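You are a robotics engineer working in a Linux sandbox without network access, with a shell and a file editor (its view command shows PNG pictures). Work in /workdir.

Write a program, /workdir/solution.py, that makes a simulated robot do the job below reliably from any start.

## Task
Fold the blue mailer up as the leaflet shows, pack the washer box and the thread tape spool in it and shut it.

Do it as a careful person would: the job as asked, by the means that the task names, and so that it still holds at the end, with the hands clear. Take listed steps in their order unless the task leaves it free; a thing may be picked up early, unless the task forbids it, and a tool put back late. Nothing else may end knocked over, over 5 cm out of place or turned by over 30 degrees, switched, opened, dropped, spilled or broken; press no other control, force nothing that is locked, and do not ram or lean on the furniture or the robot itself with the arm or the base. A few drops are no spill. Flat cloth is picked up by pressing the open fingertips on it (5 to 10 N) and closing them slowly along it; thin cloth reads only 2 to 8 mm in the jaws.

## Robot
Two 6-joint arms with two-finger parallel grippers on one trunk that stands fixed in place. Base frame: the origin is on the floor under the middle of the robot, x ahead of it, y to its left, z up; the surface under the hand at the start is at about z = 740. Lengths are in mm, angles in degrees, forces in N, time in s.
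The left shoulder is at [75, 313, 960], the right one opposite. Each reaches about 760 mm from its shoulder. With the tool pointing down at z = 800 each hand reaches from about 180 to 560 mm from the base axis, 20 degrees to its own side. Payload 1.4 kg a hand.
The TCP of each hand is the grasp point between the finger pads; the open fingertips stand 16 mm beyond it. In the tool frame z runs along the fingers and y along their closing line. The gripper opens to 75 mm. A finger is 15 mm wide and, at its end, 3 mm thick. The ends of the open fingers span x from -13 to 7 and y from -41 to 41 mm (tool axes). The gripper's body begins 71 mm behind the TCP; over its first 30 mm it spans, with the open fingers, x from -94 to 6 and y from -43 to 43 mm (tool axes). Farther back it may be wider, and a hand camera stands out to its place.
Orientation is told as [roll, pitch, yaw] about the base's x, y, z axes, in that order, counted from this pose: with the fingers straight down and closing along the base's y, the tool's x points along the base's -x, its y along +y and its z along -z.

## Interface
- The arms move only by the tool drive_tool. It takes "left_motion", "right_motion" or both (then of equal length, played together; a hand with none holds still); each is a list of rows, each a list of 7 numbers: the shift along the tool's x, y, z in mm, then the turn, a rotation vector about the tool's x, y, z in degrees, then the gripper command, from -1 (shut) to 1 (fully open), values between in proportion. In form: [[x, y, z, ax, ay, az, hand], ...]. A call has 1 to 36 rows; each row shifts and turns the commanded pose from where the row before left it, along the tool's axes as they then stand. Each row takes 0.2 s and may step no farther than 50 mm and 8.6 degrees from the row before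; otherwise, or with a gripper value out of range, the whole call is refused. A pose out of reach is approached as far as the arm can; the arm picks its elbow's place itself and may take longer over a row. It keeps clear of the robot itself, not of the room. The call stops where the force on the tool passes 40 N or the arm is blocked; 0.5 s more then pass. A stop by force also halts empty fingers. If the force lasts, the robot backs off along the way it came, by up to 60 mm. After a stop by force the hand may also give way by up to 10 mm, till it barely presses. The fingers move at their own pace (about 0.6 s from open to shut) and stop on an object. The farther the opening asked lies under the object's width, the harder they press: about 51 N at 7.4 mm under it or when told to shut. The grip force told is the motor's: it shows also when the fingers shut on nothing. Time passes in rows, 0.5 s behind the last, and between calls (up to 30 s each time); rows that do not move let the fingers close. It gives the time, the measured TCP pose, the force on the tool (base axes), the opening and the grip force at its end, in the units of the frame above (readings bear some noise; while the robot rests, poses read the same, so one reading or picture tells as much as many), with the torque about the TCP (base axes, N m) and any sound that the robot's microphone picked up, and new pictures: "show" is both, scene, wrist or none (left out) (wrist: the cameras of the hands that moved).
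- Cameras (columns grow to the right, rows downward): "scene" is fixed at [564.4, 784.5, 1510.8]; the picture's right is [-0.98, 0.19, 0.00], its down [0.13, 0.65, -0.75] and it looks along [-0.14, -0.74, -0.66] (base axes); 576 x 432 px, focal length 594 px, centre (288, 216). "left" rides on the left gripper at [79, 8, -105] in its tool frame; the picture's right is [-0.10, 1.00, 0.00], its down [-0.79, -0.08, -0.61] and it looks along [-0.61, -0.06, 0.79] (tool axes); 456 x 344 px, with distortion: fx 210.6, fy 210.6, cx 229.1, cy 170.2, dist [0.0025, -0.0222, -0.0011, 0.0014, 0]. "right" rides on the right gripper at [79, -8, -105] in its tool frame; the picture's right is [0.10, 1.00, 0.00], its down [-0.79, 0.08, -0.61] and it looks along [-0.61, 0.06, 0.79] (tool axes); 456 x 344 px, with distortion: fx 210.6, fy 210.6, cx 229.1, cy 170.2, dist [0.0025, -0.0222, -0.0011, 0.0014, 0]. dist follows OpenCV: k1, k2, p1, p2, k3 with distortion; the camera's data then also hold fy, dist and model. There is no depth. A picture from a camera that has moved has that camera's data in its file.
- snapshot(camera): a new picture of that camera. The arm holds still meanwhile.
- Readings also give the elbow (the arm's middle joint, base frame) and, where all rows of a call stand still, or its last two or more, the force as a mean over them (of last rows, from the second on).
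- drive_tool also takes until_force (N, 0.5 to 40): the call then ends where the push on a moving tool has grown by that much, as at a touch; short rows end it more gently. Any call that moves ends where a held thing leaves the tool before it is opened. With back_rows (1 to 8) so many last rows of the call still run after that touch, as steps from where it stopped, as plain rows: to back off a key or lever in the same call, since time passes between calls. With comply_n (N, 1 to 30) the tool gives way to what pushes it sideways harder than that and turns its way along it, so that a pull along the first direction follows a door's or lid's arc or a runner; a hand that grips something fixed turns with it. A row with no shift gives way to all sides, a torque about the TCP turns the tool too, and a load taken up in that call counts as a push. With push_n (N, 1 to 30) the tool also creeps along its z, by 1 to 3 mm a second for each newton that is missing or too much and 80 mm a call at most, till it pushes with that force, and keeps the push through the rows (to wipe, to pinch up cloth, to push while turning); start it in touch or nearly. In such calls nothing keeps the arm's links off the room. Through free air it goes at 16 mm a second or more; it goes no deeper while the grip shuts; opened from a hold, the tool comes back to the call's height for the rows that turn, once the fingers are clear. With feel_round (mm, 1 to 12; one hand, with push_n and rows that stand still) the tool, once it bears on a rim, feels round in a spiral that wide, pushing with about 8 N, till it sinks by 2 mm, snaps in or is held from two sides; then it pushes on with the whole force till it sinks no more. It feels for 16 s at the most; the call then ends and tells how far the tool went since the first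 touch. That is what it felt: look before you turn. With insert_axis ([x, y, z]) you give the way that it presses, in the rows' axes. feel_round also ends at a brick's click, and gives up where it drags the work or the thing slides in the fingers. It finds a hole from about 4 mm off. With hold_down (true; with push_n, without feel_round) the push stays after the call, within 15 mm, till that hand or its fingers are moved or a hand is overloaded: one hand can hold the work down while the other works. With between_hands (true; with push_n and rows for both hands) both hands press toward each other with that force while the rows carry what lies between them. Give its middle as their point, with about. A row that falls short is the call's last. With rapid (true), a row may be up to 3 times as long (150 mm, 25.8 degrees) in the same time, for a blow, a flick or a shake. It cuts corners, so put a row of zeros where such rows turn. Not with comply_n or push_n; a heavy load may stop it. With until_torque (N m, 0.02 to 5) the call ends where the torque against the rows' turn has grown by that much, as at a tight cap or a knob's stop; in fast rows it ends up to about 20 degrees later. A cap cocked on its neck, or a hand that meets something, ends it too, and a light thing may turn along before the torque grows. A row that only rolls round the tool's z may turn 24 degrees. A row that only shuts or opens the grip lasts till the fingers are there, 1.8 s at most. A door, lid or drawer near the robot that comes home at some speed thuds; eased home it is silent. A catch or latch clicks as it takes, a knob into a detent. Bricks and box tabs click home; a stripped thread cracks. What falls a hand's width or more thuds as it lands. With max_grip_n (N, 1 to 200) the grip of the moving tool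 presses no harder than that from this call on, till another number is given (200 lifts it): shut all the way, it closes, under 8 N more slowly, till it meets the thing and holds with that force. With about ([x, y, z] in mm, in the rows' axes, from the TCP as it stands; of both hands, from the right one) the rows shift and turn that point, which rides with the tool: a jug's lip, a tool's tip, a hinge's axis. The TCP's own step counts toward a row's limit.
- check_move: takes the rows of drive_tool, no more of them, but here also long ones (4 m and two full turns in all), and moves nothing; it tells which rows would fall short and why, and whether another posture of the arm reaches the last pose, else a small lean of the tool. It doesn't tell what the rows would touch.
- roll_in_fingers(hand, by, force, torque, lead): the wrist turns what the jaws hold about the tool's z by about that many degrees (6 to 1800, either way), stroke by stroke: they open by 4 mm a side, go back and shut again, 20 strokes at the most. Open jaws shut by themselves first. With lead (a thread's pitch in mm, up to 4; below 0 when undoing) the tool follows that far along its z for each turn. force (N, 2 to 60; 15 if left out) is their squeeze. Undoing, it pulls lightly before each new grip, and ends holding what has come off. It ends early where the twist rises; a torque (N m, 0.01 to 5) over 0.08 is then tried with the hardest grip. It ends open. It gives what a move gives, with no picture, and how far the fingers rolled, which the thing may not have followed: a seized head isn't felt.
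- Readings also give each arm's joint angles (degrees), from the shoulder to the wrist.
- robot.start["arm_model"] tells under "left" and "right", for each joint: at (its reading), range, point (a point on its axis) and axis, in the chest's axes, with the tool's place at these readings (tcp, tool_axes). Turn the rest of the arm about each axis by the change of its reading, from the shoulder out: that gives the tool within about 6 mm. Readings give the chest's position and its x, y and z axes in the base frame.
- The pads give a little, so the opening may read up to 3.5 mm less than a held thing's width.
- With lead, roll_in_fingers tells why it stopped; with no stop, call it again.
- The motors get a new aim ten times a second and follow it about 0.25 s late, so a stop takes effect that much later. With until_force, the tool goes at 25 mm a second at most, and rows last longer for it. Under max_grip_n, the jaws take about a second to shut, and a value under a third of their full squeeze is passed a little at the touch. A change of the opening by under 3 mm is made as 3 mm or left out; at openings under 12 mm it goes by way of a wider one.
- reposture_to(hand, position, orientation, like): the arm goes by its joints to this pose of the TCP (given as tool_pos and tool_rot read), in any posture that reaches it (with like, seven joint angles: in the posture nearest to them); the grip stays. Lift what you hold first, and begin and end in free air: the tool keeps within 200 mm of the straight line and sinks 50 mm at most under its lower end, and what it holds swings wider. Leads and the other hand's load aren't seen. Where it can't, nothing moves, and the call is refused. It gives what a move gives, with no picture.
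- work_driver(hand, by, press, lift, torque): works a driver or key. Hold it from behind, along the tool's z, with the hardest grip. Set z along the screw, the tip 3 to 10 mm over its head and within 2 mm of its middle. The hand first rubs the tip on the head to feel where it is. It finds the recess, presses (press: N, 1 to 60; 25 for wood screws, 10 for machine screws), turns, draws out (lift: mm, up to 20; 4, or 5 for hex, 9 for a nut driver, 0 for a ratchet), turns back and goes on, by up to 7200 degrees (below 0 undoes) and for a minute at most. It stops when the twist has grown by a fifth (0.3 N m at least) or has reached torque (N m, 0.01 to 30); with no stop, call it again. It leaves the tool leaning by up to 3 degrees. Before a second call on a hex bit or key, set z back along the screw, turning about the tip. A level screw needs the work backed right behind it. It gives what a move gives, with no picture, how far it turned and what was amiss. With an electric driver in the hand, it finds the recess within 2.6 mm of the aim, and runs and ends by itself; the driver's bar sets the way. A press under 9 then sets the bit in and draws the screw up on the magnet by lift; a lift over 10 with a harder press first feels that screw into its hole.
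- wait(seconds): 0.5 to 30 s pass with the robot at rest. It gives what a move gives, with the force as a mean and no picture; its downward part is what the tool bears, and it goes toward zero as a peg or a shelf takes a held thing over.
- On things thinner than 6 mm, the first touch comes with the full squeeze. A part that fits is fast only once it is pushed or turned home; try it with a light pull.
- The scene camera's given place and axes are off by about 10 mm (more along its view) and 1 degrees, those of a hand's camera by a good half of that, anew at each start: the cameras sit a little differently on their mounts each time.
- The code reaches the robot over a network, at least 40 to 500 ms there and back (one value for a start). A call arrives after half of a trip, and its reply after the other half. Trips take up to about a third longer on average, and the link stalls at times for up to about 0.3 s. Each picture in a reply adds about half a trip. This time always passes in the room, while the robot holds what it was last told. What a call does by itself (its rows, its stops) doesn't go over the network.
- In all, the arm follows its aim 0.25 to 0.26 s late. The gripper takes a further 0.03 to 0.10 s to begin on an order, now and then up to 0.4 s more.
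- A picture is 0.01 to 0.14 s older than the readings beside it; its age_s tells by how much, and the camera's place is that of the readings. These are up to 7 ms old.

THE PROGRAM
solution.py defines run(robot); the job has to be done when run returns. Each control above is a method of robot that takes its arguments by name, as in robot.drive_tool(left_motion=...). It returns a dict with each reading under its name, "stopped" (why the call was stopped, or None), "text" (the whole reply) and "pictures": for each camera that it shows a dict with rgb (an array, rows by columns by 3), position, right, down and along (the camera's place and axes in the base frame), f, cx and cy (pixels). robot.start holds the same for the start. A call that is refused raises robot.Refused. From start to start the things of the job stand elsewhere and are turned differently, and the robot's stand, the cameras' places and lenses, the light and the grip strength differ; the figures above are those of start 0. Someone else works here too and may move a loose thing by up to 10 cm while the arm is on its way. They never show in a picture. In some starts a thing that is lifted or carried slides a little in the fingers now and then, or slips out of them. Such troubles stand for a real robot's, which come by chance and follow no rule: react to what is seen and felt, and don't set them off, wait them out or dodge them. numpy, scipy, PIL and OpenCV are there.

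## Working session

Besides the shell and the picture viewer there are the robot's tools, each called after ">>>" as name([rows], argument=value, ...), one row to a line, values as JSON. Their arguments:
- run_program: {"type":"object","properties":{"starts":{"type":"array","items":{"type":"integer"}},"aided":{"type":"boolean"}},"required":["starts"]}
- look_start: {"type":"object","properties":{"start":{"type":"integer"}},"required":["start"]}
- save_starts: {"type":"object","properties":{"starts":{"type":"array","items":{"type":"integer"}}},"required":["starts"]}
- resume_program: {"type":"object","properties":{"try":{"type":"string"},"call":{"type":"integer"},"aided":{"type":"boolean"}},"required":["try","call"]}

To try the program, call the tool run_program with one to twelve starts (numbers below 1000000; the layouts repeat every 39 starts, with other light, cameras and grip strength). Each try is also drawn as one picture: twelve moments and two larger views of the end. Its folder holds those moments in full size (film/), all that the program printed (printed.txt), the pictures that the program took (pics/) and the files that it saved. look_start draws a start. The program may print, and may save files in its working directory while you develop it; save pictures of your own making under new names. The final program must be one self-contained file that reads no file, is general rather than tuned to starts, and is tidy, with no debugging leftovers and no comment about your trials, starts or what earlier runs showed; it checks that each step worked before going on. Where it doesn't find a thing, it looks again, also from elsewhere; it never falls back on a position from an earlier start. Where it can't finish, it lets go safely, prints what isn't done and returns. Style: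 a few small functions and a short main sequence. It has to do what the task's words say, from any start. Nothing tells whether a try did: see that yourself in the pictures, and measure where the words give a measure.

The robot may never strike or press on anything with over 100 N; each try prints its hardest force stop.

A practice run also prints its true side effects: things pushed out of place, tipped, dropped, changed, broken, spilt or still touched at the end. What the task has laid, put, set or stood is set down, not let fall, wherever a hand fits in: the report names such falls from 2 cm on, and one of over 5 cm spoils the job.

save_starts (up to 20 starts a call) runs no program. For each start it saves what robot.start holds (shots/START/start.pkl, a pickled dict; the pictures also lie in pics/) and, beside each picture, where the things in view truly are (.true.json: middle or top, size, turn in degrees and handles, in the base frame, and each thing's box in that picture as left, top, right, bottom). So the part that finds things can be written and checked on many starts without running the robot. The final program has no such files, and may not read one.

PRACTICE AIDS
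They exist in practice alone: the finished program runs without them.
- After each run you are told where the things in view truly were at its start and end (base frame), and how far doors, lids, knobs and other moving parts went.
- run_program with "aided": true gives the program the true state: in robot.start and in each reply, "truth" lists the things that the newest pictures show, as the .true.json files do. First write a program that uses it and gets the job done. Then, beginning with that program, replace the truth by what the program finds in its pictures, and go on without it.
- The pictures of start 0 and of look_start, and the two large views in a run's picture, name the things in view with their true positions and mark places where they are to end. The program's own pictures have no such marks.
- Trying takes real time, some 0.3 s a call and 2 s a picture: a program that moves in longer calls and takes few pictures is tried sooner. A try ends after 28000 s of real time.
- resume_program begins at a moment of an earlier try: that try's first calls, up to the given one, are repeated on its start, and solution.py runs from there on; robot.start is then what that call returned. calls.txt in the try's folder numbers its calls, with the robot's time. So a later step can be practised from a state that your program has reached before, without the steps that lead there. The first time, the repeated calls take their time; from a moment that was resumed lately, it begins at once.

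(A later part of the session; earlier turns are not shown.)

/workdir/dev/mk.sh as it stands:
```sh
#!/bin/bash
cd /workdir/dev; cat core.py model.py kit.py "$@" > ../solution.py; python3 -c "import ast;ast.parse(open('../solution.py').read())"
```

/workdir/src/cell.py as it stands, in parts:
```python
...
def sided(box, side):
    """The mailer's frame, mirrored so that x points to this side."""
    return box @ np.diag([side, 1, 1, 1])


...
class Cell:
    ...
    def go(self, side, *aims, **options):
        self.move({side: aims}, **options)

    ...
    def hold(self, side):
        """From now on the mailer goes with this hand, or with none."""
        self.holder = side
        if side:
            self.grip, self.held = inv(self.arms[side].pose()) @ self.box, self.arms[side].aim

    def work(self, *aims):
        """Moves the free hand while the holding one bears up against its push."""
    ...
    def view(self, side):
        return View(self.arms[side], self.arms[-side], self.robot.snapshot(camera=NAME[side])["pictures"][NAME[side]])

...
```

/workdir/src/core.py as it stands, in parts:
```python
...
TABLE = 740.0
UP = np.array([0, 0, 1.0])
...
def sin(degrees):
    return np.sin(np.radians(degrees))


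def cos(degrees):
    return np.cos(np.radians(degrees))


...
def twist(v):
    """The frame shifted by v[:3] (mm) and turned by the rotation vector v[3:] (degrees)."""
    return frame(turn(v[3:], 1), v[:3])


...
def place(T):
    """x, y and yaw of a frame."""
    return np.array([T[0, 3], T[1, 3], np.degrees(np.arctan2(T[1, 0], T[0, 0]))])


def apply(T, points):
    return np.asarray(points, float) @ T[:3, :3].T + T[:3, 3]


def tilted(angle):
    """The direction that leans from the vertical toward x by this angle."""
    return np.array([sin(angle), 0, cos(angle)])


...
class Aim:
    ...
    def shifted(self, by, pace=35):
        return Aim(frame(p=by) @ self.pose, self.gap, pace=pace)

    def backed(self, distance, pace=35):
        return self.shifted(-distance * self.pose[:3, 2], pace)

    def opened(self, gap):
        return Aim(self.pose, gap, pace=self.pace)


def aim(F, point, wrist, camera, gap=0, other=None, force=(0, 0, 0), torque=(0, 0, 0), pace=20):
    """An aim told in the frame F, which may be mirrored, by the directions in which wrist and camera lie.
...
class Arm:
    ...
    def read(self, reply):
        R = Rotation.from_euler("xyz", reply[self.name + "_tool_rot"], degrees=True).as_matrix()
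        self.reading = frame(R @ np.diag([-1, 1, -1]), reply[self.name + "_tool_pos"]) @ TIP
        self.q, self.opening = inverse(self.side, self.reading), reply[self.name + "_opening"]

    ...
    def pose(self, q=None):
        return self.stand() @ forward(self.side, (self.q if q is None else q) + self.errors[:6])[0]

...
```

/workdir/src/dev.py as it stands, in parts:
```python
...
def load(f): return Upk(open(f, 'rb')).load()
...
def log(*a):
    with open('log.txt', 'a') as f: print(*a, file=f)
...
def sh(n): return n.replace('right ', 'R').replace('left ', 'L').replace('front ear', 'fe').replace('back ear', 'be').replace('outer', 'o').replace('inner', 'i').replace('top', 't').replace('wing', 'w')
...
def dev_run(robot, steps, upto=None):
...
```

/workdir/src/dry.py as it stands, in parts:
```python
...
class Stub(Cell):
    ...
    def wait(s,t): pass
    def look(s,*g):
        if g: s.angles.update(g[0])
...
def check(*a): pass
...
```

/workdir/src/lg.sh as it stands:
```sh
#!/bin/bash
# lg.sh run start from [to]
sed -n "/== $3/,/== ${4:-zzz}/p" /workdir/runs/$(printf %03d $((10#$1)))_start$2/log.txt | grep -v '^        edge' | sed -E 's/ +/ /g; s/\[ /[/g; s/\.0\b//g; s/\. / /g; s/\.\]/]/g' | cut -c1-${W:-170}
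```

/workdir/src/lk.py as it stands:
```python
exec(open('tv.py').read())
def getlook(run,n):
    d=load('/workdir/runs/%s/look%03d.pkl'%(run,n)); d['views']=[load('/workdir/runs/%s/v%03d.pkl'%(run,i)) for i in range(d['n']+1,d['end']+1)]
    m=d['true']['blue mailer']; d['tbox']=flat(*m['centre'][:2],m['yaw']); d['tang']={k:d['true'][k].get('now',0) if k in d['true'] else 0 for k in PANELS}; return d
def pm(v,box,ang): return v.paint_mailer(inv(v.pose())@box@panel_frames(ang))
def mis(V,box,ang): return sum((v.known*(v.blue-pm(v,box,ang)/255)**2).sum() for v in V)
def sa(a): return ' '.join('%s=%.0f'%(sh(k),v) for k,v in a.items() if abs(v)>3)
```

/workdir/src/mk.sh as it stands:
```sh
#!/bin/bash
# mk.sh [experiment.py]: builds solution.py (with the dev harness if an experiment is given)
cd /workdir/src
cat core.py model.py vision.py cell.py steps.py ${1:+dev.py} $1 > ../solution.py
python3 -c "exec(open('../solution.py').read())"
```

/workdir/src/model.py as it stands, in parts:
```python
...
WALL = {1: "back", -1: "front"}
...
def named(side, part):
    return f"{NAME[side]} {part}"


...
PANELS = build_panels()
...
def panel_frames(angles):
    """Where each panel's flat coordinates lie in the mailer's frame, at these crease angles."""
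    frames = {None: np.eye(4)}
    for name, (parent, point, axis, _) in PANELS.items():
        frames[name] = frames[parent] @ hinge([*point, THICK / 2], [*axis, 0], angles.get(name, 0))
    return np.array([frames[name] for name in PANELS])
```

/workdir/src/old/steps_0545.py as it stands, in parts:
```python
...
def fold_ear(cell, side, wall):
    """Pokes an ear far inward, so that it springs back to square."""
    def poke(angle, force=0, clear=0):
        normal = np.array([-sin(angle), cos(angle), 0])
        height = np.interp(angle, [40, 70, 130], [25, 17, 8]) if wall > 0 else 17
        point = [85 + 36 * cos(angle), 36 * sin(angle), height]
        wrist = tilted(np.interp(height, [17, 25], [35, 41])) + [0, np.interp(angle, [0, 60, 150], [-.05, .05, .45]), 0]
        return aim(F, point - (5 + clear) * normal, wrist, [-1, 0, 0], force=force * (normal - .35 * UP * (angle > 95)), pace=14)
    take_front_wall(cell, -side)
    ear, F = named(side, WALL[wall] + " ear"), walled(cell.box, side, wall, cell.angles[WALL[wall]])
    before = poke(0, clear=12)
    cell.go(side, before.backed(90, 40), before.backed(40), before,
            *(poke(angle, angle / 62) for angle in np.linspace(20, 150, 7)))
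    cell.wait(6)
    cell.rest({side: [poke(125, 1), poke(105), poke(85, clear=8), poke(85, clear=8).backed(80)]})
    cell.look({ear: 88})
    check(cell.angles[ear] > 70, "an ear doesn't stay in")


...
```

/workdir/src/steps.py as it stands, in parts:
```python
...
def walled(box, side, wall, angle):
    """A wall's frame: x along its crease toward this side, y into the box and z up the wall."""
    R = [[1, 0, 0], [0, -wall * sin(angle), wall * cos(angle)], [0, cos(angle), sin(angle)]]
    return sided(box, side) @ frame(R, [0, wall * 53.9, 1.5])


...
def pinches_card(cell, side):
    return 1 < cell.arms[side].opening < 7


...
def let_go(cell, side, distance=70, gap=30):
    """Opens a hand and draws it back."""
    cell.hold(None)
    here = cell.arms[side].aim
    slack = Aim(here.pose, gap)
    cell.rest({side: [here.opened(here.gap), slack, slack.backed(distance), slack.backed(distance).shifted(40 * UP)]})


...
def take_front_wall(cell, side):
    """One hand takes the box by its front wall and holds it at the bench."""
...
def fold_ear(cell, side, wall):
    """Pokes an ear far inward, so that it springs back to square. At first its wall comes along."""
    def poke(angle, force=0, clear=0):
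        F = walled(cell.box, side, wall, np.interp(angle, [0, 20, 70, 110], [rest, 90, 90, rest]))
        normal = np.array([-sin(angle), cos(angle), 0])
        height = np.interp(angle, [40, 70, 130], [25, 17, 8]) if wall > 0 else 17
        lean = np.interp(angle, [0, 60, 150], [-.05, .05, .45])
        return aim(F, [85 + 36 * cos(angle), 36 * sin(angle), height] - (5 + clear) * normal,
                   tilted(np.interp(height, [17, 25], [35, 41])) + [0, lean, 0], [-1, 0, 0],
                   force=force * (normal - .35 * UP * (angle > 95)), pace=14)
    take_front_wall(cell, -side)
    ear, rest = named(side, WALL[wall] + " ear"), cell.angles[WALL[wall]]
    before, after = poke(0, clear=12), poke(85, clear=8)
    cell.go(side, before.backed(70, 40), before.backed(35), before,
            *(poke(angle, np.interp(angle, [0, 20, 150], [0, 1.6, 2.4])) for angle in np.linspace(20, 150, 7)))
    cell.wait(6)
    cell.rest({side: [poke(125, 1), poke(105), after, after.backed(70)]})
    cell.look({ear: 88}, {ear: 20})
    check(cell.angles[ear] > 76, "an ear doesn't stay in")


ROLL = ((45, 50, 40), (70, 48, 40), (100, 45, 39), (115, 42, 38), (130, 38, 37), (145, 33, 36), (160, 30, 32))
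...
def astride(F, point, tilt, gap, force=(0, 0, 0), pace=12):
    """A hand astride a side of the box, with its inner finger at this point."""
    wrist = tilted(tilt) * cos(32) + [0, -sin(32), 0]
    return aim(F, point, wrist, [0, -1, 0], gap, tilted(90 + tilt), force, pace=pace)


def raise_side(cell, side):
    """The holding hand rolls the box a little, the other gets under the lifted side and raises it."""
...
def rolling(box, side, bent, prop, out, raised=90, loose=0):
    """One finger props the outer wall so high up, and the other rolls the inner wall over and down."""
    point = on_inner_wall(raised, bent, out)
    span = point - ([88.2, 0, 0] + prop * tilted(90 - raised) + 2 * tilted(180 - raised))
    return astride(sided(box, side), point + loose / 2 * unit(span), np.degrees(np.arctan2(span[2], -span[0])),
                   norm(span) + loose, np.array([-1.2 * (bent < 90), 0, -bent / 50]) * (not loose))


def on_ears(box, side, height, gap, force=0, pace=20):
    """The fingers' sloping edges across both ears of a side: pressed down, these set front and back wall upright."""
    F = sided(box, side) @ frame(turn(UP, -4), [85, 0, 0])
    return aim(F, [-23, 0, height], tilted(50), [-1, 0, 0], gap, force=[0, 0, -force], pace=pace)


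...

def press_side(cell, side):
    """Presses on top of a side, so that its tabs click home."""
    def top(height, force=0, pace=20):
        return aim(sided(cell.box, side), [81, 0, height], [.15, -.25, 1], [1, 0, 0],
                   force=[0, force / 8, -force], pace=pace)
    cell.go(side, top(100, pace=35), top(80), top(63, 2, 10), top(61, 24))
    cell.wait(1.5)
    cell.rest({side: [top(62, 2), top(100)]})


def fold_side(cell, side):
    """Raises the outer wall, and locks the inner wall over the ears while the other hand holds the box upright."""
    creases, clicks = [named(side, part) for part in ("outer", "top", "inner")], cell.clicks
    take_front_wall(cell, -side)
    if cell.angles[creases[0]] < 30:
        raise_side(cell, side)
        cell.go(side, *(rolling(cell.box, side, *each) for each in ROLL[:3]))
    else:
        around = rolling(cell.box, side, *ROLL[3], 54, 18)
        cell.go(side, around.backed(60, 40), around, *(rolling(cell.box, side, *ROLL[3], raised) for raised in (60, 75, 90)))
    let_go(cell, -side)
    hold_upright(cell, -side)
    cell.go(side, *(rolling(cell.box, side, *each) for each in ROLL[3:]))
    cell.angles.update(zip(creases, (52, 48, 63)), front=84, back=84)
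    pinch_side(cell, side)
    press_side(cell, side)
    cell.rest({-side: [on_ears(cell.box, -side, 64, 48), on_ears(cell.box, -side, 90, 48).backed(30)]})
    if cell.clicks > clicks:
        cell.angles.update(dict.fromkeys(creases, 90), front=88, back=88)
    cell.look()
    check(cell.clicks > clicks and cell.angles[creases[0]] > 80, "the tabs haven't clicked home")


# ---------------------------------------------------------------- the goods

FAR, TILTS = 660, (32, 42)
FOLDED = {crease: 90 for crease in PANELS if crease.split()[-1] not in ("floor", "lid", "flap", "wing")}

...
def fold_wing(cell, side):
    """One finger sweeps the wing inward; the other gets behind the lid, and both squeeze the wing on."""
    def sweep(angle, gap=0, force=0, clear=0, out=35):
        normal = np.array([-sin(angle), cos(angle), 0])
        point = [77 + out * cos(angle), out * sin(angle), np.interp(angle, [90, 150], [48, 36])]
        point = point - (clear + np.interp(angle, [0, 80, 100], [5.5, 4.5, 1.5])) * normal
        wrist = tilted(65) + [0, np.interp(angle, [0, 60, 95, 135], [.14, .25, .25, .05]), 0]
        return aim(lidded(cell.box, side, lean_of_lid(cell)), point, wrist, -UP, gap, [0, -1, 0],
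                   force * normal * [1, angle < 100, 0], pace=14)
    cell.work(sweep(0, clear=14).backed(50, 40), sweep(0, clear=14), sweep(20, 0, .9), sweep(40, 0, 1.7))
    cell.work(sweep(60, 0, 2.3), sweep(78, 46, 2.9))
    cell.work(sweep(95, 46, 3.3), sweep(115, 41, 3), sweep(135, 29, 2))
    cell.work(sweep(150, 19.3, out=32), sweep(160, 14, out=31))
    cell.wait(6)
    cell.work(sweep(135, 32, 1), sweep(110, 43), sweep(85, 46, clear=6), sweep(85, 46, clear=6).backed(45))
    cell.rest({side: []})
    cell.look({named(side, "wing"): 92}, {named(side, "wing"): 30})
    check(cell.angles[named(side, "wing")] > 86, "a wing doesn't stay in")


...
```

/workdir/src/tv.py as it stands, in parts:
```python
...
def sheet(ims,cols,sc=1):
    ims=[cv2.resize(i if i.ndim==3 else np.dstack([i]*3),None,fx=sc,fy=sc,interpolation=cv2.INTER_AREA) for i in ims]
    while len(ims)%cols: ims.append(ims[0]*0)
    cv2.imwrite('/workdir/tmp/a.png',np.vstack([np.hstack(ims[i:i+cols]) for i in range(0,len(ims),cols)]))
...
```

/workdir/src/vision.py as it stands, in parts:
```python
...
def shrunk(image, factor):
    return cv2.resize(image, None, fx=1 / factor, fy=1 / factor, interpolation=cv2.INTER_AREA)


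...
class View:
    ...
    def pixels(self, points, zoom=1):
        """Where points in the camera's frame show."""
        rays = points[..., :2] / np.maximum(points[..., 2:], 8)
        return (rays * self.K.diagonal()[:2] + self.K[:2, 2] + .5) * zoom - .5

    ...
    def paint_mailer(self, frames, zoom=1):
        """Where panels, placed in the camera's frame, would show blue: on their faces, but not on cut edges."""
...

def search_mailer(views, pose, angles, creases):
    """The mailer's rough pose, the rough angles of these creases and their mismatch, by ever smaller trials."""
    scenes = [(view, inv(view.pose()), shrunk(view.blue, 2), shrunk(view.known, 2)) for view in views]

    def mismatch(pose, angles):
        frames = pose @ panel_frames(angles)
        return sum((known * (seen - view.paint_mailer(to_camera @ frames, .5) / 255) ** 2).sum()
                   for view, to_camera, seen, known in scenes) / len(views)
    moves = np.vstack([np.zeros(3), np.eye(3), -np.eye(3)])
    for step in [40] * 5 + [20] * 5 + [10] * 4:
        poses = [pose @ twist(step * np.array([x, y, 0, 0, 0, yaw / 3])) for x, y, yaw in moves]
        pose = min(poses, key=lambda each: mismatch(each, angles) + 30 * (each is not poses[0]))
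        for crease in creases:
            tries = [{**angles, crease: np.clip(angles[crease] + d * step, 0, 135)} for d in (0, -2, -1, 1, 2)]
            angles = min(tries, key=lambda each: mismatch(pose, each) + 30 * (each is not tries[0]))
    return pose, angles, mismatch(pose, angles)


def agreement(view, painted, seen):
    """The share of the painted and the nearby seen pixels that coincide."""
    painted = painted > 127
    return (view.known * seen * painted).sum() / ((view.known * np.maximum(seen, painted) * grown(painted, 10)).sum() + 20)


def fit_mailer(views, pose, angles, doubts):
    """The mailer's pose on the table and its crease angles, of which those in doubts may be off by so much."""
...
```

```bash
cd /workdir/src; cat > x2.py <<'E'
def tab(cell,txt):
    cell.robot.fresh=set(); cell.view(1); cell.view(-1); T=cell.robot.true; a=cell.arms[-1]
    o,t,i=(T['left '+k]['now'] for k in ('outer','top','inner'))
    log('  TAB',txt,'o t i',o,t,i,'x %.1f z %.1f'%(88.2+58*cos(o)+7*cos(o+t)+57.8*cos(o+t+i),1.5+58*sin(o)+7*sin(o+t)+57.8*sin(o+t+i)),'walls',T['front']['now'],T['back']['now'],'box',T['blue mailer']['centre'],T['blue mailer']['tilt'],'open',a.opening,'grip',cell.robot.last['left_grasp_force'],'stale',[k for k in ('left outer','left top','left inner','front','back') if k not in cell.robot.fresh])
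def around_lid(box, side, angle, gap, out=0, pace=20):
    return aim(walled(box, side, 1, angle), [62 + out, 0, 112 + out / 3], tilted(70), UP, gap, pace=pace)
def prep(cell):
    side=-1
    raise_side(cell, side)
    cell.go(side, *(rolling(cell.box, side, *each) for each in ROLL[:3]))
    let_go(cell, -side)
    cell.go(-side, *(around_lid(cell.box, -side, *each) for each in ((88, 70, 95, 40), (80, 70, 80), (80, 70), (84, 8), (94, 8))))
    cell.go(side, *(rolling(cell.box, side, *each) for each in ROLL[3:]))
    tab(cell,'rolled'); cell.wait(4)
def tests(cell):
    side=-1
    def pinch(gap, height, force=0, command=None):
        a=astride(F, [86.7 - gap if gap else 83, 0, height], 0, gap, [0, force / 4, -force])
        if command: a.gap=command
        return a
    F, arm = sided(cell.box, side), cell.arms[side]
    cell.go(side, pinch(30, 24, 1), pinch(36, 15, 1), pinch(38, 4, 3))
    height = arm.pose()[2, 3] - TABLE + 8
    tab(cell,'down')
    cell.go(side, *(pinch(gap, height) for gap in (38, 24, 15)), *[pinch(0,height,0,9.5)]*3)
    tab(cell,'closed 9.5')
    for f in (5,10,15):
        cell.go(side, *[pinch(0,height,f,9.5)]*2); tab(cell,'push %d'%f)
    cell.go(side, *[pinch(0,height,10,12.6)]*2); tab(cell,'12.6')
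    cell.go(side, *[pinch(0,height,4,18)]*2); tab(cell,'18')
STEPS=(("sideL",prep),("pinch",tests),("end",None))
def DO(cell,step,*a): step(cell,*a)
def run(robot): dev_run(robot,STEPS,'end')
E
./mk.sh x2.py
```

```text
(no output)
```

>>> resume_program(try="057_start18", call=92, aided=true)

```text
start 18: the program ran to its end; ended at 339 s after 32 calls; force stops 0; side effects: returns lid is still touched; picture: runs/059_start18/film.png
truly, at the start (base frame, mm): blue mailer middle [421.0, -96.0, 741.0], turned -135.0 degrees; washer box middle [581.0, 189.0, 749.0], turned 152.0 degrees; blue mailer inside top [424.0, -99.0, 743.0], turned -135.0 degrees; thread tape spool middle [665.0, 78.0, 748.0], turned 45.0 degrees; blue mailer right front ear middle [287.0, -115.0, 741.0], turned to -0.0 degrees (shut 90.0, open 0.0); blue mailer right outer wall middle [338.0, -179.0, 741.0], turned to -0.0 degrees (shut 90.0, open 0.0); blue mailer right wall top middle [315.0, -202.0, 741.0], turned to 0.0 degrees (shut 90.0, open 0.0); blue mailer front wall middle [363.0, -37.0, 741.0], turned to 0.0 degrees (shut 90.0, open 0.0); blue mailer right inner wall middle [293.0, -224.0, 741.0], turned to 0.0 degrees (shut 90.0, open 0.0); blue mailer right back ear middle [402.0, -230.0, 741.0], turned to 0.0 degrees (shut 90.0, open 0.0); blue mailer back wall middle [480.0, -155.0, 741.0], turned to -0.0 degrees (shut 90.0, open 0.0); blue mailer left front ear middle [440.0, 39.0, 741.0], turned to -0.0 degrees (shut 90.0, open 0.0); blue mailer left outer wall middle [504.0, -13.0, 741.0], turned to -0.0 degrees (shut 90.0, open 0.0); blue mailer right lid wing middle [468.0, -282.0, 741.0], turned to 0.0 degrees (shut 90.0, open 0.0); blue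 mailer lid middle [537.0, -212.0, 741.0], turned to -0.0 degrees (shut 90.0, open 0.0); blue mailer left back ear middle [556.0, -77.0, 741.0], turned to 0.0 degrees (shut 90.0, open 0.0)
truly, at the end (base frame, mm): blue mailer middle [390.0, -17.0, 741.0], turned -95.0 degrees; washer box middle [594.0, 219.0, 749.0], turned 171.0 degrees; blue mailer inside top [394.0, -17.0, 743.0], turned -95.0 degrees; thread tape spool middle [665.0, 78.0, 748.0], turned 45.0 degrees; blue mailer left outer wall middle [397.0, 71.0, 771.0], turned to 89.7 degrees (shut 90.0, open 0.0); blue mailer left inner wall middle [396.0, 64.0, 773.0], turned to 105.7 degrees (shut 90.0, open 0.0); blue mailer right lid wing middle [438.0, -119.0, 853.0], turned to -0.1 degrees (shut 90.0, open 0.0); blue mailer left front ear middle [362.0, 71.0, 772.0], turned to 89.5 degrees (shut 90.0, open 0.0); blue mailer left wall top middle [396.0, 68.0, 801.0], turned to 73.3 degrees (shut 90.0, open 0.0); blue mailer left back ear middle [427.0, 66.0, 770.0], turned to 89.5 degrees (shut 90.0, open 0.0); blue mailer lid middle [446.0, -21.0, 852.0], turned to 1.2 degrees (shut 90.0, open 0.0); blue mailer right back ear middle [414.0, -104.0, 770.0], turned to 89.5 degrees (shut 90.0, open 0.0); blue mailer front wall middle [332.0, -12.0, 770.0], turned to 82.5 degrees (shut 90.0, open 0.0); blue mailer tuck flap middle [447.0, -21.0, 930.0], turned to -0.0 degrees (shut 90.0, open 0.0); blue mailer back wall middle [444.0, -21.0, 771.0], turned to 88.0 degrees (shut 90.0, open 0.0); blue mailer left lid wing middle [454.0, 77.0, 853.0], turned to 0.0 degrees (shut 90.0, open 0.0)
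truly, parts that move: blue mailer right front ear turns from 90 (shut) to 0 (open) degrees: -0 at the start, -0 to 95.4 on the way, 95.3 at the end; blue mailer right outer wall turns from 90 (shut) to 0 (open) degrees: -0 at the start, -0 to 7.7 on the way, 0.9 at the end; blue mailer right wall top turns from 90 (shut) to 0 (open) degrees: 0 at the start, 0 to 3.5 on the way, 1.3 at the end; blue mailer front wall turns from 90 (shut) to 0 (open) degrees: 0 at the start, 0 to 88.5 on the way, 82.5 at the end; blue mailer right inner wall turns from 90 (shut) to 0 (open) degrees: 0 at the start, 0 to 3 on the way, 1.3 at the end; blue mailer right back ear turns from 90 (shut) to 0 (open) degrees: 0 at the start, 0 to 89.9 on the way, 89.5 at the end; blue mailer back wall turns from 90 (shut) to 0 (open) degrees: -0 at the start, -0 to 88.4 on the way, 88 at the end; blue mailer left front ear turns from 90 (shut) to 0 (open) degrees: -0 at the start, -0 to 90.1 on the way, 89.5 at the end
```

```bash
cd /workdir/src; W=190 ./lg.sh 59 18 sideL zzz | sed -E 's/ cpu [0-9.]*//; s/ (tests|let_go):[0-9]*//' 
```

```text
== sideL (call 92)
 #93 raise_side:1069 t297 r p[53 -54 56] e[0.8 1.8 2.7] o2.5
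 #94 raise_side:1070 t299 l p[-186 -3 47] e[-0.4 -1.3 0.8] o0
 #95 raise_side:1072 t301 r p[45 -54 39] e[0.1 1.4 3.6] o2.5
 #96 raise_side:1073 t304 l p[-100 -0 86] e[-0 0.5 0.8] o54.1
 #97 prep:1604 t306 l p[-67 2 56] e[0.9 3 4 ] o48.3
 #98 t312 r p[191 -50 150] e[-0.2 0.2 0.3] o74.7
 #99 prep:1606 t317 r p[62 47 116] e[-0.4 1.2 2.9] o7.2
 #100 prep:1607 t319 l p[-75 3 35] e[4.5 3 4 ] o21.1
 TAB rolled o t i 88.8 85 73 x 59.7 z 7.1 walls 82.9 87.8 box [393, -26, 741] 0 open 21.1 grip 1 stale []
== pinch (call 103)
 #104 t326 l p[-69 1 6] e[-1.3 1.5 1.9] o39
 TAB down o t i 88.4 83.7 69.3 x 55.2 z 9.7 walls 82.8 87.6 box [392, -24, 741] 0 open 39 grip 0.1 stale []
 #107 t329 l p[-85 -4 12] e[-2.3 -4 -2.4] o9.5
 TAB closed 9.5 o t i 89.9 71 109.1 x 81.7 z 4 walls 82.3 88.4 box [391, -20, 742] 0 open 9.5 grip 1.1 stale []
 #110 t331 l p[-86 -4 11] e[-2.7 -4.3 -3.2] o9.3
 TAB push 5 o t i 89.9 71.6 108.5 x 81.7 z 3.9 walls 82.3 88.4 box [391, -20, 741] 0 open 9.3 grip 1.7 stale []
 #113 t333 l p[-88 -7 8] e[-5 -6.7 -5.9] o9.3
 TAB push 10 o t i 89.9 72.7 107.4 x 81.6 z 3.8 walls 82.4 88.3 box [390, -18, 741] 0 open 9.3 grip 1.1 stale []
 #116 t334 l p[-89 -8 5] e[-6.1 -8 -9 ] o9.5
 TAB push 15 o t i 89.8 73.4 106.8 x 81.7 z 3.7 walls 82.4 88.1 box [389, -17, 741] 0 open 9.5 grip 1.5 stale []
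 #119 t337 l p[-90 -7 5] e[-7.3 -7.5 -8.4] o11.6
 TAB 12.6 o t i 89.8 73.4 106.5 x 81.4 z 3.7 walls 82.5 88 box [390, -16, 741] 0 open 11.6 grip 0.4 stale []
 #122 t339 l p[-91 -7 7] e[-8.1 -6.6 -7.4] o18.4
 TAB 18 o t i 89.7 73.3 105.7 x 80.5 z 3.8 walls 82.5 88 box [390, -17, 741] 0 open 18.4 grip 0.1 stale []
end 338.6
```

```bash
cd /workdir/src; python3 - <<'E'
s=open('x2.py').read()
a=s.index("    height = arm.pose()"); b=s.index("STEPS=")
s=s[:a]+'''    height = arm.pose()[2, 3] - TABLE + 8
    cell.go(side, *(pinch(gap, height) for gap in (38, 24, 15)), *[pinch(0,height,0,9.5)]*3)
    tab(cell,'closed 9.5')
    height += 12
    cell.go(side, *[pinch(0,height,0,9.5)]*2); tab(cell,'up')
    cell.go(side, *[pinch(0,height)]*4, max_grip_n=5); tab(cell,'5N')
    for f in (8,14,20):
        cell.go(side, *[pinch(0,height,f)]*2); tab(cell,'push %d'%f)
    cell.go(side, *[pinch(0,height,10,12.6)]*2); tab(cell,'12.6')
    cell.go(side, *[pinch(0,height,4,18)]*2); tab(cell,'18')
'''+s[b:]
open('x2.py','w').write(s)
E
./mk.sh x2.py
```

```text
(no output)
```

>>> resume_program(try="059_start18", call=103, aided=true)

```text
start 18: the program ran to its end; ended at 344 s after 26 calls; force stops 0; side effects: returns right dust is still touched; returns left side is still touched; returns left inner is still touched; picture: runs/060_start18/film.png
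truly, at the start (base frame, mm): blue mailer middle [421.0, -96.0, 741.0], turned -135.0 degrees; washer box middle [581.0, 189.0, 749.0], turned 152.0 degrees; blue mailer inside top [424.0, -99.0, 743.0], turned -135.0 degrees; thread tape spool middle [665.0, 78.0, 748.0], turned 45.0 degrees; blue mailer right front ear middle [287.0, -115.0, 741.0], turned to -0.0 degrees (shut 90.0, open 0.0); blue mailer right outer wall middle [338.0, -179.0, 741.0], turned to -0.0 degrees (shut 90.0, open 0.0); blue mailer right wall top middle [315.0, -202.0, 741.0], turned to 0.0 degrees (shut 90.0, open 0.0); blue mailer front wall middle [363.0, -37.0, 741.0], turned to 0.0 degrees (shut 90.0, open 0.0); blue mailer right inner wall middle [293.0, -224.0, 741.0], turned to 0.0 degrees (shut 90.0, open 0.0); blue mailer right back ear middle [402.0, -230.0, 741.0], turned to 0.0 degrees (shut 90.0, open 0.0); blue mailer back wall middle [480.0, -155.0, 741.0], turned to -0.0 degrees (shut 90.0, open 0.0); blue mailer left front ear middle [440.0, 39.0, 741.0], turned to -0.0 degrees (shut 90.0, open 0.0); blue mailer left outer wall middle [504.0, -13.0, 741.0], turned to -0.0 degrees (shut 90.0, open 0.0); blue mailer right lid wing middle [468.0, -282.0, 741.0], turned to 0.0 degrees (shut 90.0, open 0.0); blue mailer lid middle [537.0, -212.0, 741.0], turned to -0.0 degrees (shut 90.0, open 0.0); blue mailer left back ear middle [556.0, -77.0, 741.0], turned to 0.0 degrees (shut 90.0, open 0.0)
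truly, at the end (base frame, mm): blue mailer middle [387.0, -9.0, 745.0], turned -95.0 degrees; washer box middle [594.0, 219.0, 749.0], turned 171.0 degrees; blue mailer inside top [391.0, -9.0, 746.0], turned -95.0 degrees; thread tape spool middle [665.0, 78.0, 748.0], turned 45.0 degrees; blue mailer left outer wall middle [394.0, 79.0, 776.0], turned to 89.4 degrees (shut 90.0, open 0.0); blue mailer left inner wall middle [393.0, 69.0, 779.0], turned to 102.4 degrees (shut 90.0, open 0.0); blue mailer right lid wing middle [438.0, -115.0, 853.0], turned to -0.9 degrees (shut 90.0, open 0.0); blue mailer left front ear middle [360.0, 78.0, 777.0], turned to 89.4 degrees (shut 90.0, open 0.0); blue mailer left wall top middle [394.0, 75.0, 806.0], turned to 70.9 degrees (shut 90.0, open 0.0); blue mailer left back ear middle [425.0, 72.0, 776.0], turned to 89.4 degrees (shut 90.0, open 0.0); blue mailer lid middle [446.0, -17.0, 855.0], turned to 0.2 degrees (shut 90.0, open 0.0); blue mailer right back ear middle [411.0, -97.0, 771.0], turned to 89.4 degrees (shut 90.0, open 0.0); blue mailer front wall middle [329.0, -5.0, 773.0], turned to 82.1 degrees (shut 90.0, open 0.0); blue mailer back wall middle [442.0, -14.0, 774.0], turned to 87.1 degrees (shut 90.0, open 0.0); blue mailer tuck flap middle [449.0, -19.0, 932.0], turned to -0.0 degrees (shut 90.0, open 0.0); blue mailer left lid wing middle [454.0, 81.0, 858.0], turned to 0.0 degrees (shut 90.0, open 0.0)
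truly, parts that move: blue mailer right front ear turns from 90 (shut) to 0 (open) degrees: -0 at the start, -0 to 95.4 on the way, 95.3 at the end; blue mailer right outer wall turns from 90 (shut) to 0 (open) degrees: -0 at the start, -0 to 7.7 on the way, 0.9 at the end; blue mailer right wall top turns from 90 (shut) to 0 (open) degrees: 0 at the start, 0 to 3.5 on the way, 1.3 at the end; blue mailer front wall turns from 90 (shut) to 0 (open) degrees: 0 at the start, 0 to 88.5 on the way, 82.1 at the end; blue mailer right inner wall turns from 90 (shut) to 0 (open) degrees: 0 at the start, 0 to 3 on the way, 1.3 at the end; blue mailer right back ear turns from 90 (shut) to 0 (open) degrees: 0 at the start, 0 to 89.9 on the way, 89.4 at the end; blue mailer back wall turns from 90 (shut) to 0 (open) degrees: -0 at the start, -0 to 88.2 on the way, 87.1 at the end; blue mailer left front ear turns from 90 (shut) to 0 (open) degrees: -0 at the start, -0 to 90.1 on the way, 89.4 at the end
```

```bash
cd /workdir/src; W=190 ./lg.sh 60 18 pinch zzz | sed -E 's/ cpu [0-9.]*//; s/ (tests|let_go):[0-9]*//' 
```

```text
== pinch (call 103)
 #104 t326 l p[-68 2 6] e[-0.1 2 1.7] o39
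 TEXT 105 stopped in row 7 (left hand): the held thing left the tool; the commanded pose is now the measured one
 #106 t330 l p[-86 -4 11] e[-2.7 -3.8 -2.3] o9.1
 TAB closed 9.5 o t i 90 69.4 110.6 x 81.6 z 4.2 walls 82.5 87.9 box [389, -20, 743] 1 open 9.1 grip 8 stale []
 #109 t331 l p[-87 -5 20] e[-3.7 -5.3 -5.3] o9.1
 TAB up o t i 90 69.5 110.6 x 81.7 z 4.2 walls 82.5 87.9 box [388, -18, 751] 1 open 9.1 grip 7.7 stale []
 #112 t333 l p[-87 -5 21] e[-3.7 -5.2 -5.1] o9.1
 TAB 5N o t i 90 69.5 110.6 x 81.7 z 4.2 walls 82.5 87.9 box [388, -18, 752] 1 open 9.1 grip 8.1 stale []
 #115 t335 l p[-92 -9 16] e[-8.7 -9.2 -10 ] o9.1
 TAB push 8 o t i 90 69.7 110.3 x 81.6 z 4.1 walls 82.5 87.9 box [385, -13, 747] 2 open 9.1 grip 7.7 stale []
 #118 t337 l p[-95 -12 8] e[-11.6 -12.3 -17.3] o9.3
 TAB push 14 o t i 90.3 70.6 109.5 x 81.7 z 4 walls 82.5 87.9 box [384, -11, 743] 1 open 9.3 grip 8.4 stale []
 #121 t339 l p[-95 -13 7] e[-12.1 -13 -19 ] o9.3
 TAB push 20 o t i 90.3 71.1 109 x 81.7 z 3.9 walls 82.5 87.8 box [384, -11, 741] 0 open 9.3 grip 8 stale []
 #124 t341 l p[-96 -12 7] e[-12.7 -12.1 -18.5] o12.3
 TAB 12.6 o t i 89.8 69.7 107.7 x 79 z 4.2 walls 82.2 87.7 box [384, -9, 741] 0 open 12.3 grip 1.3 stale []
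 #127 t344 l p[-92 -8 15] e[-8.6 -8.4 -10.7] o16.1
 TAB 18 o t i 89.4 70.9 102.4 x 74.9 z 4.5 walls 82.1 87.1 box [387, -9, 745] 2 open 16.1 grip 1.2 stale []
end 343.8
```

```bash
cd /workdir/src; python3 - <<'E'
s=open('x2.py').read()
a=s.index("def tests"); b=s.index("STEPS=")
s=s[:a]+'''def tests(cell):
    side=-1
    def inner(x, height, gap, force=(0,0,0)):
        return astride(F, [x, 0, height], 0, gap, force)
    F, arm = sided(cell.box, side), cell.arms[side]
    cell.go(1, cell.arms[1].aim.opened(0)); cell.hold(1)
    cell.go(side, inner(57, 24, 30, [0,0,-1]), inner(51, 15, 36, [0,0,-1]), inner(49, 4, 38, [0,1,-3]))
    height = arm.pose()[2, 3] - TABLE + 10
    cell.go(side, *(inner(86.7-gap, height, gap) for gap in (38, 24, 15)), *[inner(78,height,9.5)]*3)
    tab(cell,'closed 9.5')
    cell.work(inner(78,height,9.5,[4,0,-2]), inner(78,height,15,[4,0,-3])); tab(cell,'out')
    for f in (7,11,16):
        cell.work(inner(78,height,15,[4.5,f/3,-f])); tab(cell,'push %d'%f)
    cell.work(inner(70,height,22,[0,0,-3])); tab(cell,'free')
'''+s[b:]
open('x2.py','w').write(s)
E
./mk.sh x2.py
```

```text
(no output)
```

>>> resume_program(try="059_start18", call=103, aided=true)

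```text
start 18: the program ran to its end; ended at 340 s after 20 calls; force stops 0; side effects: returns lid is still touched; returns right dust is still touched; returns left inner is still touched; returns left dust is still touched; picture: runs/061_start18/film.png
truly, at the start (base frame, mm): blue mailer middle [421.0, -96.0, 741.0], turned -135.0 degrees; washer box middle [581.0, 189.0, 749.0], turned 152.0 degrees; blue mailer inside top [424.0, -99.0, 743.0], turned -135.0 degrees; thread tape spool middle [665.0, 78.0, 748.0], turned 45.0 degrees; blue mailer right front ear middle [287.0, -115.0, 741.0], turned to -0.0 degrees (shut 90.0, open 0.0); blue mailer right outer wall middle [338.0, -179.0, 741.0], turned to -0.0 degrees (shut 90.0, open 0.0); blue mailer right wall top middle [315.0, -202.0, 741.0], turned to 0.0 degrees (shut 90.0, open 0.0); blue mailer front wall middle [363.0, -37.0, 741.0], turned to 0.0 degrees (shut 90.0, open 0.0); blue mailer right inner wall middle [293.0, -224.0, 741.0], turned to 0.0 degrees (shut 90.0, open 0.0); blue mailer right back ear middle [402.0, -230.0, 741.0], turned to 0.0 degrees (shut 90.0, open 0.0); blue mailer back wall middle [480.0, -155.0, 741.0], turned to -0.0 degrees (shut 90.0, open 0.0); blue mailer left front ear middle [440.0, 39.0, 741.0], turned to -0.0 degrees (shut 90.0, open 0.0); blue mailer left outer wall middle [504.0, -13.0, 741.0], turned to -0.0 degrees (shut 90.0, open 0.0); blue mailer right lid wing middle [468.0, -282.0, 741.0], turned to 0.0 degrees (shut 90.0, open 0.0); blue mailer lid middle [537.0, -212.0, 741.0], turned to -0.0 degrees (shut 90.0, open 0.0); blue mailer left back ear middle [556.0, -77.0, 741.0], turned to 0.0 degrees (shut 90.0, open 0.0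)
truly, at the end (base frame, mm): blue mailer middle [383.0, -24.0, 742.0], turned -93.0 degrees; washer box middle [594.0, 219.0, 749.0], turned 171.0 degrees; blue mailer inside top [387.0, -24.0, 743.0], turned -93.0 degrees; thread tape spool middle [665.0, 78.0, 748.0], turned 45.0 degrees; blue mailer left outer wall middle [388.0, 64.0, 771.0], turned to 89.7 degrees (shut 90.0, open 0.0); blue mailer left inner wall middle [387.0, 57.0, 773.0], turned to 103.8 degrees (shut 90.0, open 0.0); blue mailer right lid wing middle [431.0, -125.0, 853.0], turned to -0.9 degrees (shut 90.0, open 0.0); blue mailer left front ear middle [354.0, 63.0, 772.0], turned to 89.6 degrees (shut 90.0, open 0.0); blue mailer left back ear middle [418.0, 59.0, 769.0], turned to 89.5 degrees (shut 90.0, open 0.0); blue mailer left wall top middle [388.0, 61.0, 801.0], turned to 75.3 degrees (shut 90.0, open 0.0); blue mailer lid middle [436.0, -27.0, 852.0], turned to 0.0 degrees (shut 90.0, open 0.0); blue mailer right back ear middle [408.0, -111.0, 769.0], turned to 89.7 degrees (shut 90.0, open 0.0); blue mailer tuck flap middle [435.0, -27.0, 930.0], turned to -0.0 degrees (shut 90.0, open 0.0); blue mailer front wall middle [325.0, -21.0, 770.0], turned to 82.6 degrees (shut 90.0, open 0.0); blue mailer left lid wing middle [441.0, 71.0, 853.0], turned to 0.0 degrees (shut 90.0, open 0.0); blue mailer back wall middle [437.0, -27.0, 771.0], turned to 90.5 degrees (shut 90.0, open 0.0)
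truly, parts that move: blue mailer right front ear turns from 90 (shut) to 0 (open) degrees: -0 at the start, -0 to 95 on the way, 95 at the end; blue mailer right outer wall turns from 90 (shut) to 0 (open) degrees: -0 at the start, -0 to -0 on the way, -0 at the end; blue mailer right wall top turns from 90 (shut) to 0 (open) degrees: 0 at the start, 0 to 0 on the way, 0 at the end; blue mailer front wall turns from 90 (shut) to 0 (open) degrees: 0 at the start, 0 to 83.1 on the way, 82.6 at the end; blue mailer right inner wall turns from 90 (shut) to 0 (open) degrees: 0 at the start, 0 to 0 on the way, 0 at the end; blue mailer right back ear turns from 90 (shut) to 0 (open) degrees: 0 at the start, 0 to 89.7 on the way, 89.7 at the end; blue mailer back wall turns from 90 (shut) to 0 (open) degrees: -0 at the start, -0 to 91.3 on the way, 90.5 at the end; blue mailer left front ear turns from 90 (shut) to 0 (open) degrees: -0 at the start, -0 to 89.6 on the way, 89.6 at the end
```

```bash
cd /workdir/src; W=190 ./lg.sh 61 18 pinch zzz | sed -E 's/ cpu [0-9.]*//; s/ (tests|let_go):[0-9]*//' 
```

```text
== pinch (call 103)
 #104 t325 r p[61 47 116] e[-1.2 0.6 2.7] o2.3
 #105 t327 l p[-67 2 6] e[1.3 2.1 1.5] o39
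 #106 t330 l p[-78 1 15] e[2.7 -1.3 -0.7] o8.6
 TAB closed 9.5 o t i 89.9 71.1 109.1 x 81.8 z 4 walls 82.3 90.7 box [390, -25, 744] 1 open 8.6 grip 51.2 stale []
 #109 work:735 t332 l p[-85 1 12] e[0.6 -4.6 -3.5] o14.8 | r p[60 49 116] e[-1.7 -2.5 2.3] o2.3
 TAB out o t i 89.9 72.3 107.8 x 81.6 z 3.8 walls 82.3 90.4 box [387, -25, 742] 0 open 14.8 grip 2.8 stale []
 #112 work:735 t334 l p[-85 6 11] e[-0.5 -4.3 -4.3] o15 | r p[60 53 115] e[-2.3 -3.7 2.2] o2.3
 TAB push 7 o t i 89.9 73.2 107 x 81.7 z 3.7 walls 82.4 90.9 box [387, -24, 742] 0 open 15 grip 3.1 stale []
 #115 work:735 t335 l p[-85 10 10] e[-1.2 -5.1 -5.6] o15 | r p[61 56 115] e[-2.7 -5.4 2.1] o2.3
 TAB push 11 o t i 89.8 74.7 105.5 x 81.7 z 3.6 walls 82.5 91.3 box [385, -24, 742] 0 open 15 grip 3.3 stale []
 #118 work:735 t337 l p[-85 14 5] e[-3.2 -8.3 -10.6] o15 | r p[61 60 116] e[-4.7 -9.4 2.3] o2.3
 TAB push 16 o t i 89.8 75.6 104.6 x 81.6 z 3.5 walls 82.5 91.3 box [381, -22, 742] 0 open 15 grip 3.5 stale []
 #121 work:735 t339 l p[-82 2 8] e[-3.3 -9.8 -7.6] o22.2 | r p[61 51 116] e[-3.5 -5.3 2.8] o2.3
 TAB free o t i 89.7 75.3 103.8 x 80.5 z 3.5 walls 82.6 90.5 box [383, -24, 742] 0 open 22.2 grip 0.8 stale []
end 339
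```

```bash
cd /workdir/src
cp steps.py old/steps_0700.py; python3 - <<'E'
s=open('steps.py').read()
a=s.index("def on_ears"); b=s.index("def press_side")
s=s[:a]+'''def around_lid(box, side, angle, gap, out=0, pace=20):
    return aim(walled(box, side, 1, angle), [62 + out, 0, 112 + out / 3], tilted(70), UP, gap, pace=pace)


def hold_upright(cell, side):
    """One hand sets the back wall upright, so that its ear is out of the way, and holds the box by the lid."""
    cell.go(side, *(around_lid(cell.box, side, *each) for each in
                    ((88, 70, 95, 40), (80, 70, 80), (80, 70), (84, 8), (92, 8), (92, 0))))
    check(pinches_card(cell, side), "the lid wasn't caught")
    cell.hold(side)


def seat_tabs(cell, side):
    """Pinches the inner wall to the outer one; then the inner finger alone drags its tabs down into their slots."""
    def inner(x, height, gap, out=0, down=0):
        return astride(F, [x, 0, height], 0, gap, [out, down / 4, -down])
    F = sided(cell.box, side)
    cell.go(side, inner(57, 24, 30, 0, 1), inner(51, 15, 36, 0, 1), inner(49, 4, 38, 0, 3))
    height = cell.arms[side].pose()[2, 3] - TABLE + 10
    cell.go(side, *(inner(87 - gap, height, gap) for gap in (38, 24, 15, 9, 9, 9)))
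    cell.work(inner(78, height, 9, 4, 2), inner(78, height, 15, 4, 3), *[inner(78, height, 15, 4.5, 16)] * 3)
    free = inner(55, height, 60)
    cell.work(inner(78, height, 15, 2, 8), inner(72, height, 22, 0, 3), free, free.shifted(75 * UP, 25))


'''+s[b:]
a=s.index("def fold_side"); b=s.index("# ---------------------------------------------------------------- the goods")
s=s[:a]+'''def fold_side(cell, side):
    """Raises the outer wall, and locks the inner wall over the ears."""
    def state(*angles):
        return {named(side, part): angle for part, angle in zip(("outer", "top", "inner"), angles)}
    clicks, sprung = cell.clicks, state(52, 48, 63)
    take_front_wall(cell, -side)
    if cell.angles[named(side, "outer")] < 25:
        raise_side(cell, side)
        cell.go(side, *(rolling(cell.box, side, *each) for each in ROLL[:3]))
    else:
        above = [rolling(cell.box, side, 85, 45, 39, raised, 14 * (raised < 55)) for raised in (54, 60, 75, 90)]
        cell.go(side, above[0].backed(60, 40), *above, rolling(cell.box, side, *ROLL[2]))
    cell.angles.update(sprung)
    let_go(cell, -side)
    hold_upright(cell, -side)
    cell.go(side, *(rolling(cell.box, side, *each) for each in ROLL[3:]))
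    cell.wait(4)
    seat_tabs(cell, side)
    press_side(cell, side)
    let_go(cell, -side, 95, 50)
    clicked = cell.clicks > clicks
    cell.angles.update(dict.fromkeys(WALL.values(), 88 if clicked else 82))
    cell.look(*[state(90, 90, 90)] if clicked else [sprung, state(0, 0, 0), state(90, 75, 105)])
    check(clicked and cell.angles[named(side, "outer")] > 80, "the tabs haven't clicked home")


'''+s[b:]
s=s.replace('''    cell.go(side, top(100, pace=35), top(80), top(63, 2, 10), top(61, 24))''','''    cell.go(side, top(100, pace=35), top(80), top(63, 2, 10), top(61, 24))''')
s=s.replace("cell.look({ear: 88}, {ear: 20})","cell.look({ear: 88})")
s=s.replace('''cell.look({named(side, "wing"): 92}, {named(side, "wing"): 30})''','''cell.look({named(side, "wing"): 92})''')
open('steps.py','w').write(s)
s=open('vision.py').read()
a=s.index("def search_mailer"); b=s.index("def agreement")
s=s[:a]+'''def search_mailer(views, pose, likely, creases):
    """The mailer's rough pose, the rough angles of these creases and their mismatch, by ever smaller trials.
    It takes a clearly better match to bring a crease far from its likely angle."""
    scenes, angles = [(view, inv(view.pose()), shrunk(view.blue, 2), shrunk(view.known, 2)) for view in views], likely

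    def mismatch(pose, angles):
        frames, doubt = pose @ panel_frames(angles), sum(min(abs(angles[c] - likely[c]) / 130, .3) for c in creases)
        return (1 + doubt) * np.mean([(known * (seen - view.paint_mailer(to_camera @ frames, .5) / 255) ** 2).sum()
                                      for view, to_camera, seen, known in scenes])
    moves = np.vstack([np.zeros(3), np.eye(3), -np.eye(3)])
    for step in [40] * 5 + [20] * 5 + [10] * 4 + [5] * 3:
        poses = [pose @ twist(step * np.array([x, y, 0, 0, 0, yaw / 3])) for x, y, yaw in moves]
        pose = min(poses, key=lambda each: mismatch(each, angles) + step * (each is not poses[0]))
    for step, crease in product((40, 20, 10), creases):
        tries = [{**angles, crease: np.clip(angles[crease] + d * step, 0, 135)} for d in (0, -2, -1, 1, 2)]
        angles = min(tries, key=lambda each: mismatch(pose, each))
    return pose, angles, mismatch(pose, angles)


'''+s[b:]
open('vision.py','w').write(s)
E
cat > t13.py <<'E'
# re-run stored looks: error of pose and worked creases
exec(open('lk.py').read())
import re
from multiprocessing import Pool
def one(f):
    run=f.split('/')[-2]; n=int(f[-7:-4])
    try: d=getlook(run,n)
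    except Exception as e: return None
    if not d['args'] or not isinstance(d['args'][0],dict): return None
    g=dict(d['args'][0]); V=d['views']
    base={**d['angles'],**{k:v for k,v in d['tang'].items() if k not in g and k in d['fresh']}}
    out=[]
    for mode in (0,1):
        gg=g if not mode else {k:(v-55 if v>60 else v+45) for k,v in list(g.items())[:1]}
        if mode and len(g)>1: continue
        p,a,m=search_mailer(V,d['box'],{**base,**gg},gg)
        p,a=fit_mailer(V,p,a,{c:15 if c in gg else 3 for c in PANELS if c!='floor'})
        e=place(inv(d['tbox'])@p)
        out.append('%s %s'%(e.round(),' '.join('%s %.0f/%.0f%s'%(sh(k),a[k],d['tang'][k],'' if k in d['fresh'] else '?') for k in gg)))
    return '%s %d: '%(run,n)+'  || wrong guess: '.join(out)
if __name__=='__main__':
    fs=sorted(sum((glob.glob('/workdir/runs/%s*/look*.pkl'%r) for r in sys.argv[1:]),[]))
    with Pool(2) as P:
        for r in P.imap(one,fs):
            if r: print(r)
E
OMP_NUM_THREADS=1 timeout 550 python3 t13.py 057 052 | sed -E 's/ +/ /g; s/\. / /g; s/\.\]/]/g; s/start//'
```

```text
052_0 217: [-9 -2 1] flap 59/62 || wrong guess: [-8 -2 0] flap 60/62
052_0 240: [-2 -2 1] Lw 93/94 || wrong guess: [-2 -2 1] Lw 134/94
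052_0 262: [-5 -0 1] lid 52/86? || wrong guess: [-5 -1 1] lid 52/86?
057_18 54: [-2 5 1] front 82/82 back 41/42?
057_18 60: [-2 4 1] back 79/138? || wrong guess: [-2 4 1] back 79/138?
057_18 66: [-0 7 0] Rfe 98/96 || wrong guess: [-0 7 0] Rfe 45/96
057_18 70: [-0 6 1] Rbe 91/90 || wrong guess: [-0 6 1] Rbe 56/90
057_18 79: [-2 6 1] Lfe 91/90 || wrong guess: [-2 6 1] Lfe 53/90
057_18 83: [-3 5 1] Lbe 83/88 || wrong guess: [-3 5 1] Lbe 55/88
057_18 93: [-3 6 1] Lbe 86/88 || wrong guess: [-2 5 1] Lbe 55/88
057_36 81: [ 5 -1 -0] front 82/82 back 42/42?
057_36 87: [ 4 -3 -0] back 79/138? || wrong guess: [ 4 -3 -0] back 79/138?
057_4 83: [ 2 -4 -0] front 82/82 back 42/42?
057_4 89: [ 1 -5 0] back 79/138? || wrong guess: [ 1 -5 0] back 79/138?
057_4 95: [ 2 -3 -0] Rfe 94/95 || wrong guess: [ 2 -3 -0] Rfe 47/95
057_4 99: [ 2 -3 -0] Rbe 92/90 || wrong guess: [ 2 -3 -0] Rbe 58/90
057_4 108: [ 1 -4 -0] Lfe 92/88 || wrong guess: [ 1 -4 -0] Lfe 49/88
057_4 121: [ 1 -6 0] Lbe 87/50? || wrong guess: [ 1 -6 0] Lbe 28/50?
057_4 133: [ 0 -5 0] Lbe 88/87 || wrong guess: [ 1 -5 -0] Lbe 55/87
057_8 85: [-7 -6 1] front 83/82 back 41/40?
057_8 91: [-6 -5 1] back 79/138? || wrong guess: [-6 -6 1] back 79/138?
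057_8 97: [-6 -3 1] Rfe 96/92 || wrong guess: [-6 -2 1] Rfe 51/92
057_8 101: [-6 -2 0] Rbe 90/88 || wrong guess: [-6 -3 0] Rbe 56/88
057_8 110: [-8 -4 0] Lfe 95/90 || wrong guess: [-8 -3 0] Lfe 51/90
057_8 114: [-8 -4 1] Lbe 88/90 || wrong guess: [-9 -4 1] Lbe 55/90
057_8 126: [-8 -5 1] Lbe 77/90 || wrong guess: [-8 -4 1] Lbe 55/90
```

```bash
cd /workdir/src; cat > t14.py <<'E'
exec(open('lk.py').read())
ims=[]
for run in ('057_start29','057_start18','057_start4','057_start8','057_start36','050_start18','049_start22','049_start0'):
    fs=sorted(glob.glob('/workdir/runs/%s/st_*'%run)); T=load(fs[0])['true']
    for nm in ('washer box','thread tape spool'):
        if nm not in T: continue
        c=np.array(T[nm]['centre']); best=[]
        for f in sorted(glob.glob('/workdir/runs/%s/v0[0-2]*.pkl'%run))[:14]:
            try: v=load(f)
            except Exception: continue
            p=apply(inv(v.pose()),c); px=v.pixels(p)
            if p[2]>30 and 30<px[0]<426 and 30<px[1]<200 and v.known[int(px[1]),int(px[0])]: best.append((norm(p),px,v))
        for d,px,v in sorted(best,key=lambda b:b[0])[:2]:
            r=int(210*60/d); ims.append(cv2.resize(cv2.getRectSubPix(np.ascontiguousarray(v.rgb[...,::-1]),(2*r,2*r),tuple(map(float,px))),(150,150),interpolation=cv2.INTER_CUBIC))
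sheet(ims,8); print(T['washer box'],T['thread tape spool'])
E
python3 t14.py
```

```text
{'name': 'washer box', 'centre': [567.0, 229.0, 749.0], 'size': [65.0, 45.0, 18.0], 'yaw': -178.0, 'tilt': 0, 'foot_top_z': [740.0, 758.0]} {'name': 'thread tape spool', 'centre': [633.0, 96.0, 748.0], 'size': [52.0, 52.0, 16.0], 'yaw': 35.0, 'tilt': 0, 'foot_top_z': [740.0, 756.0]}
```

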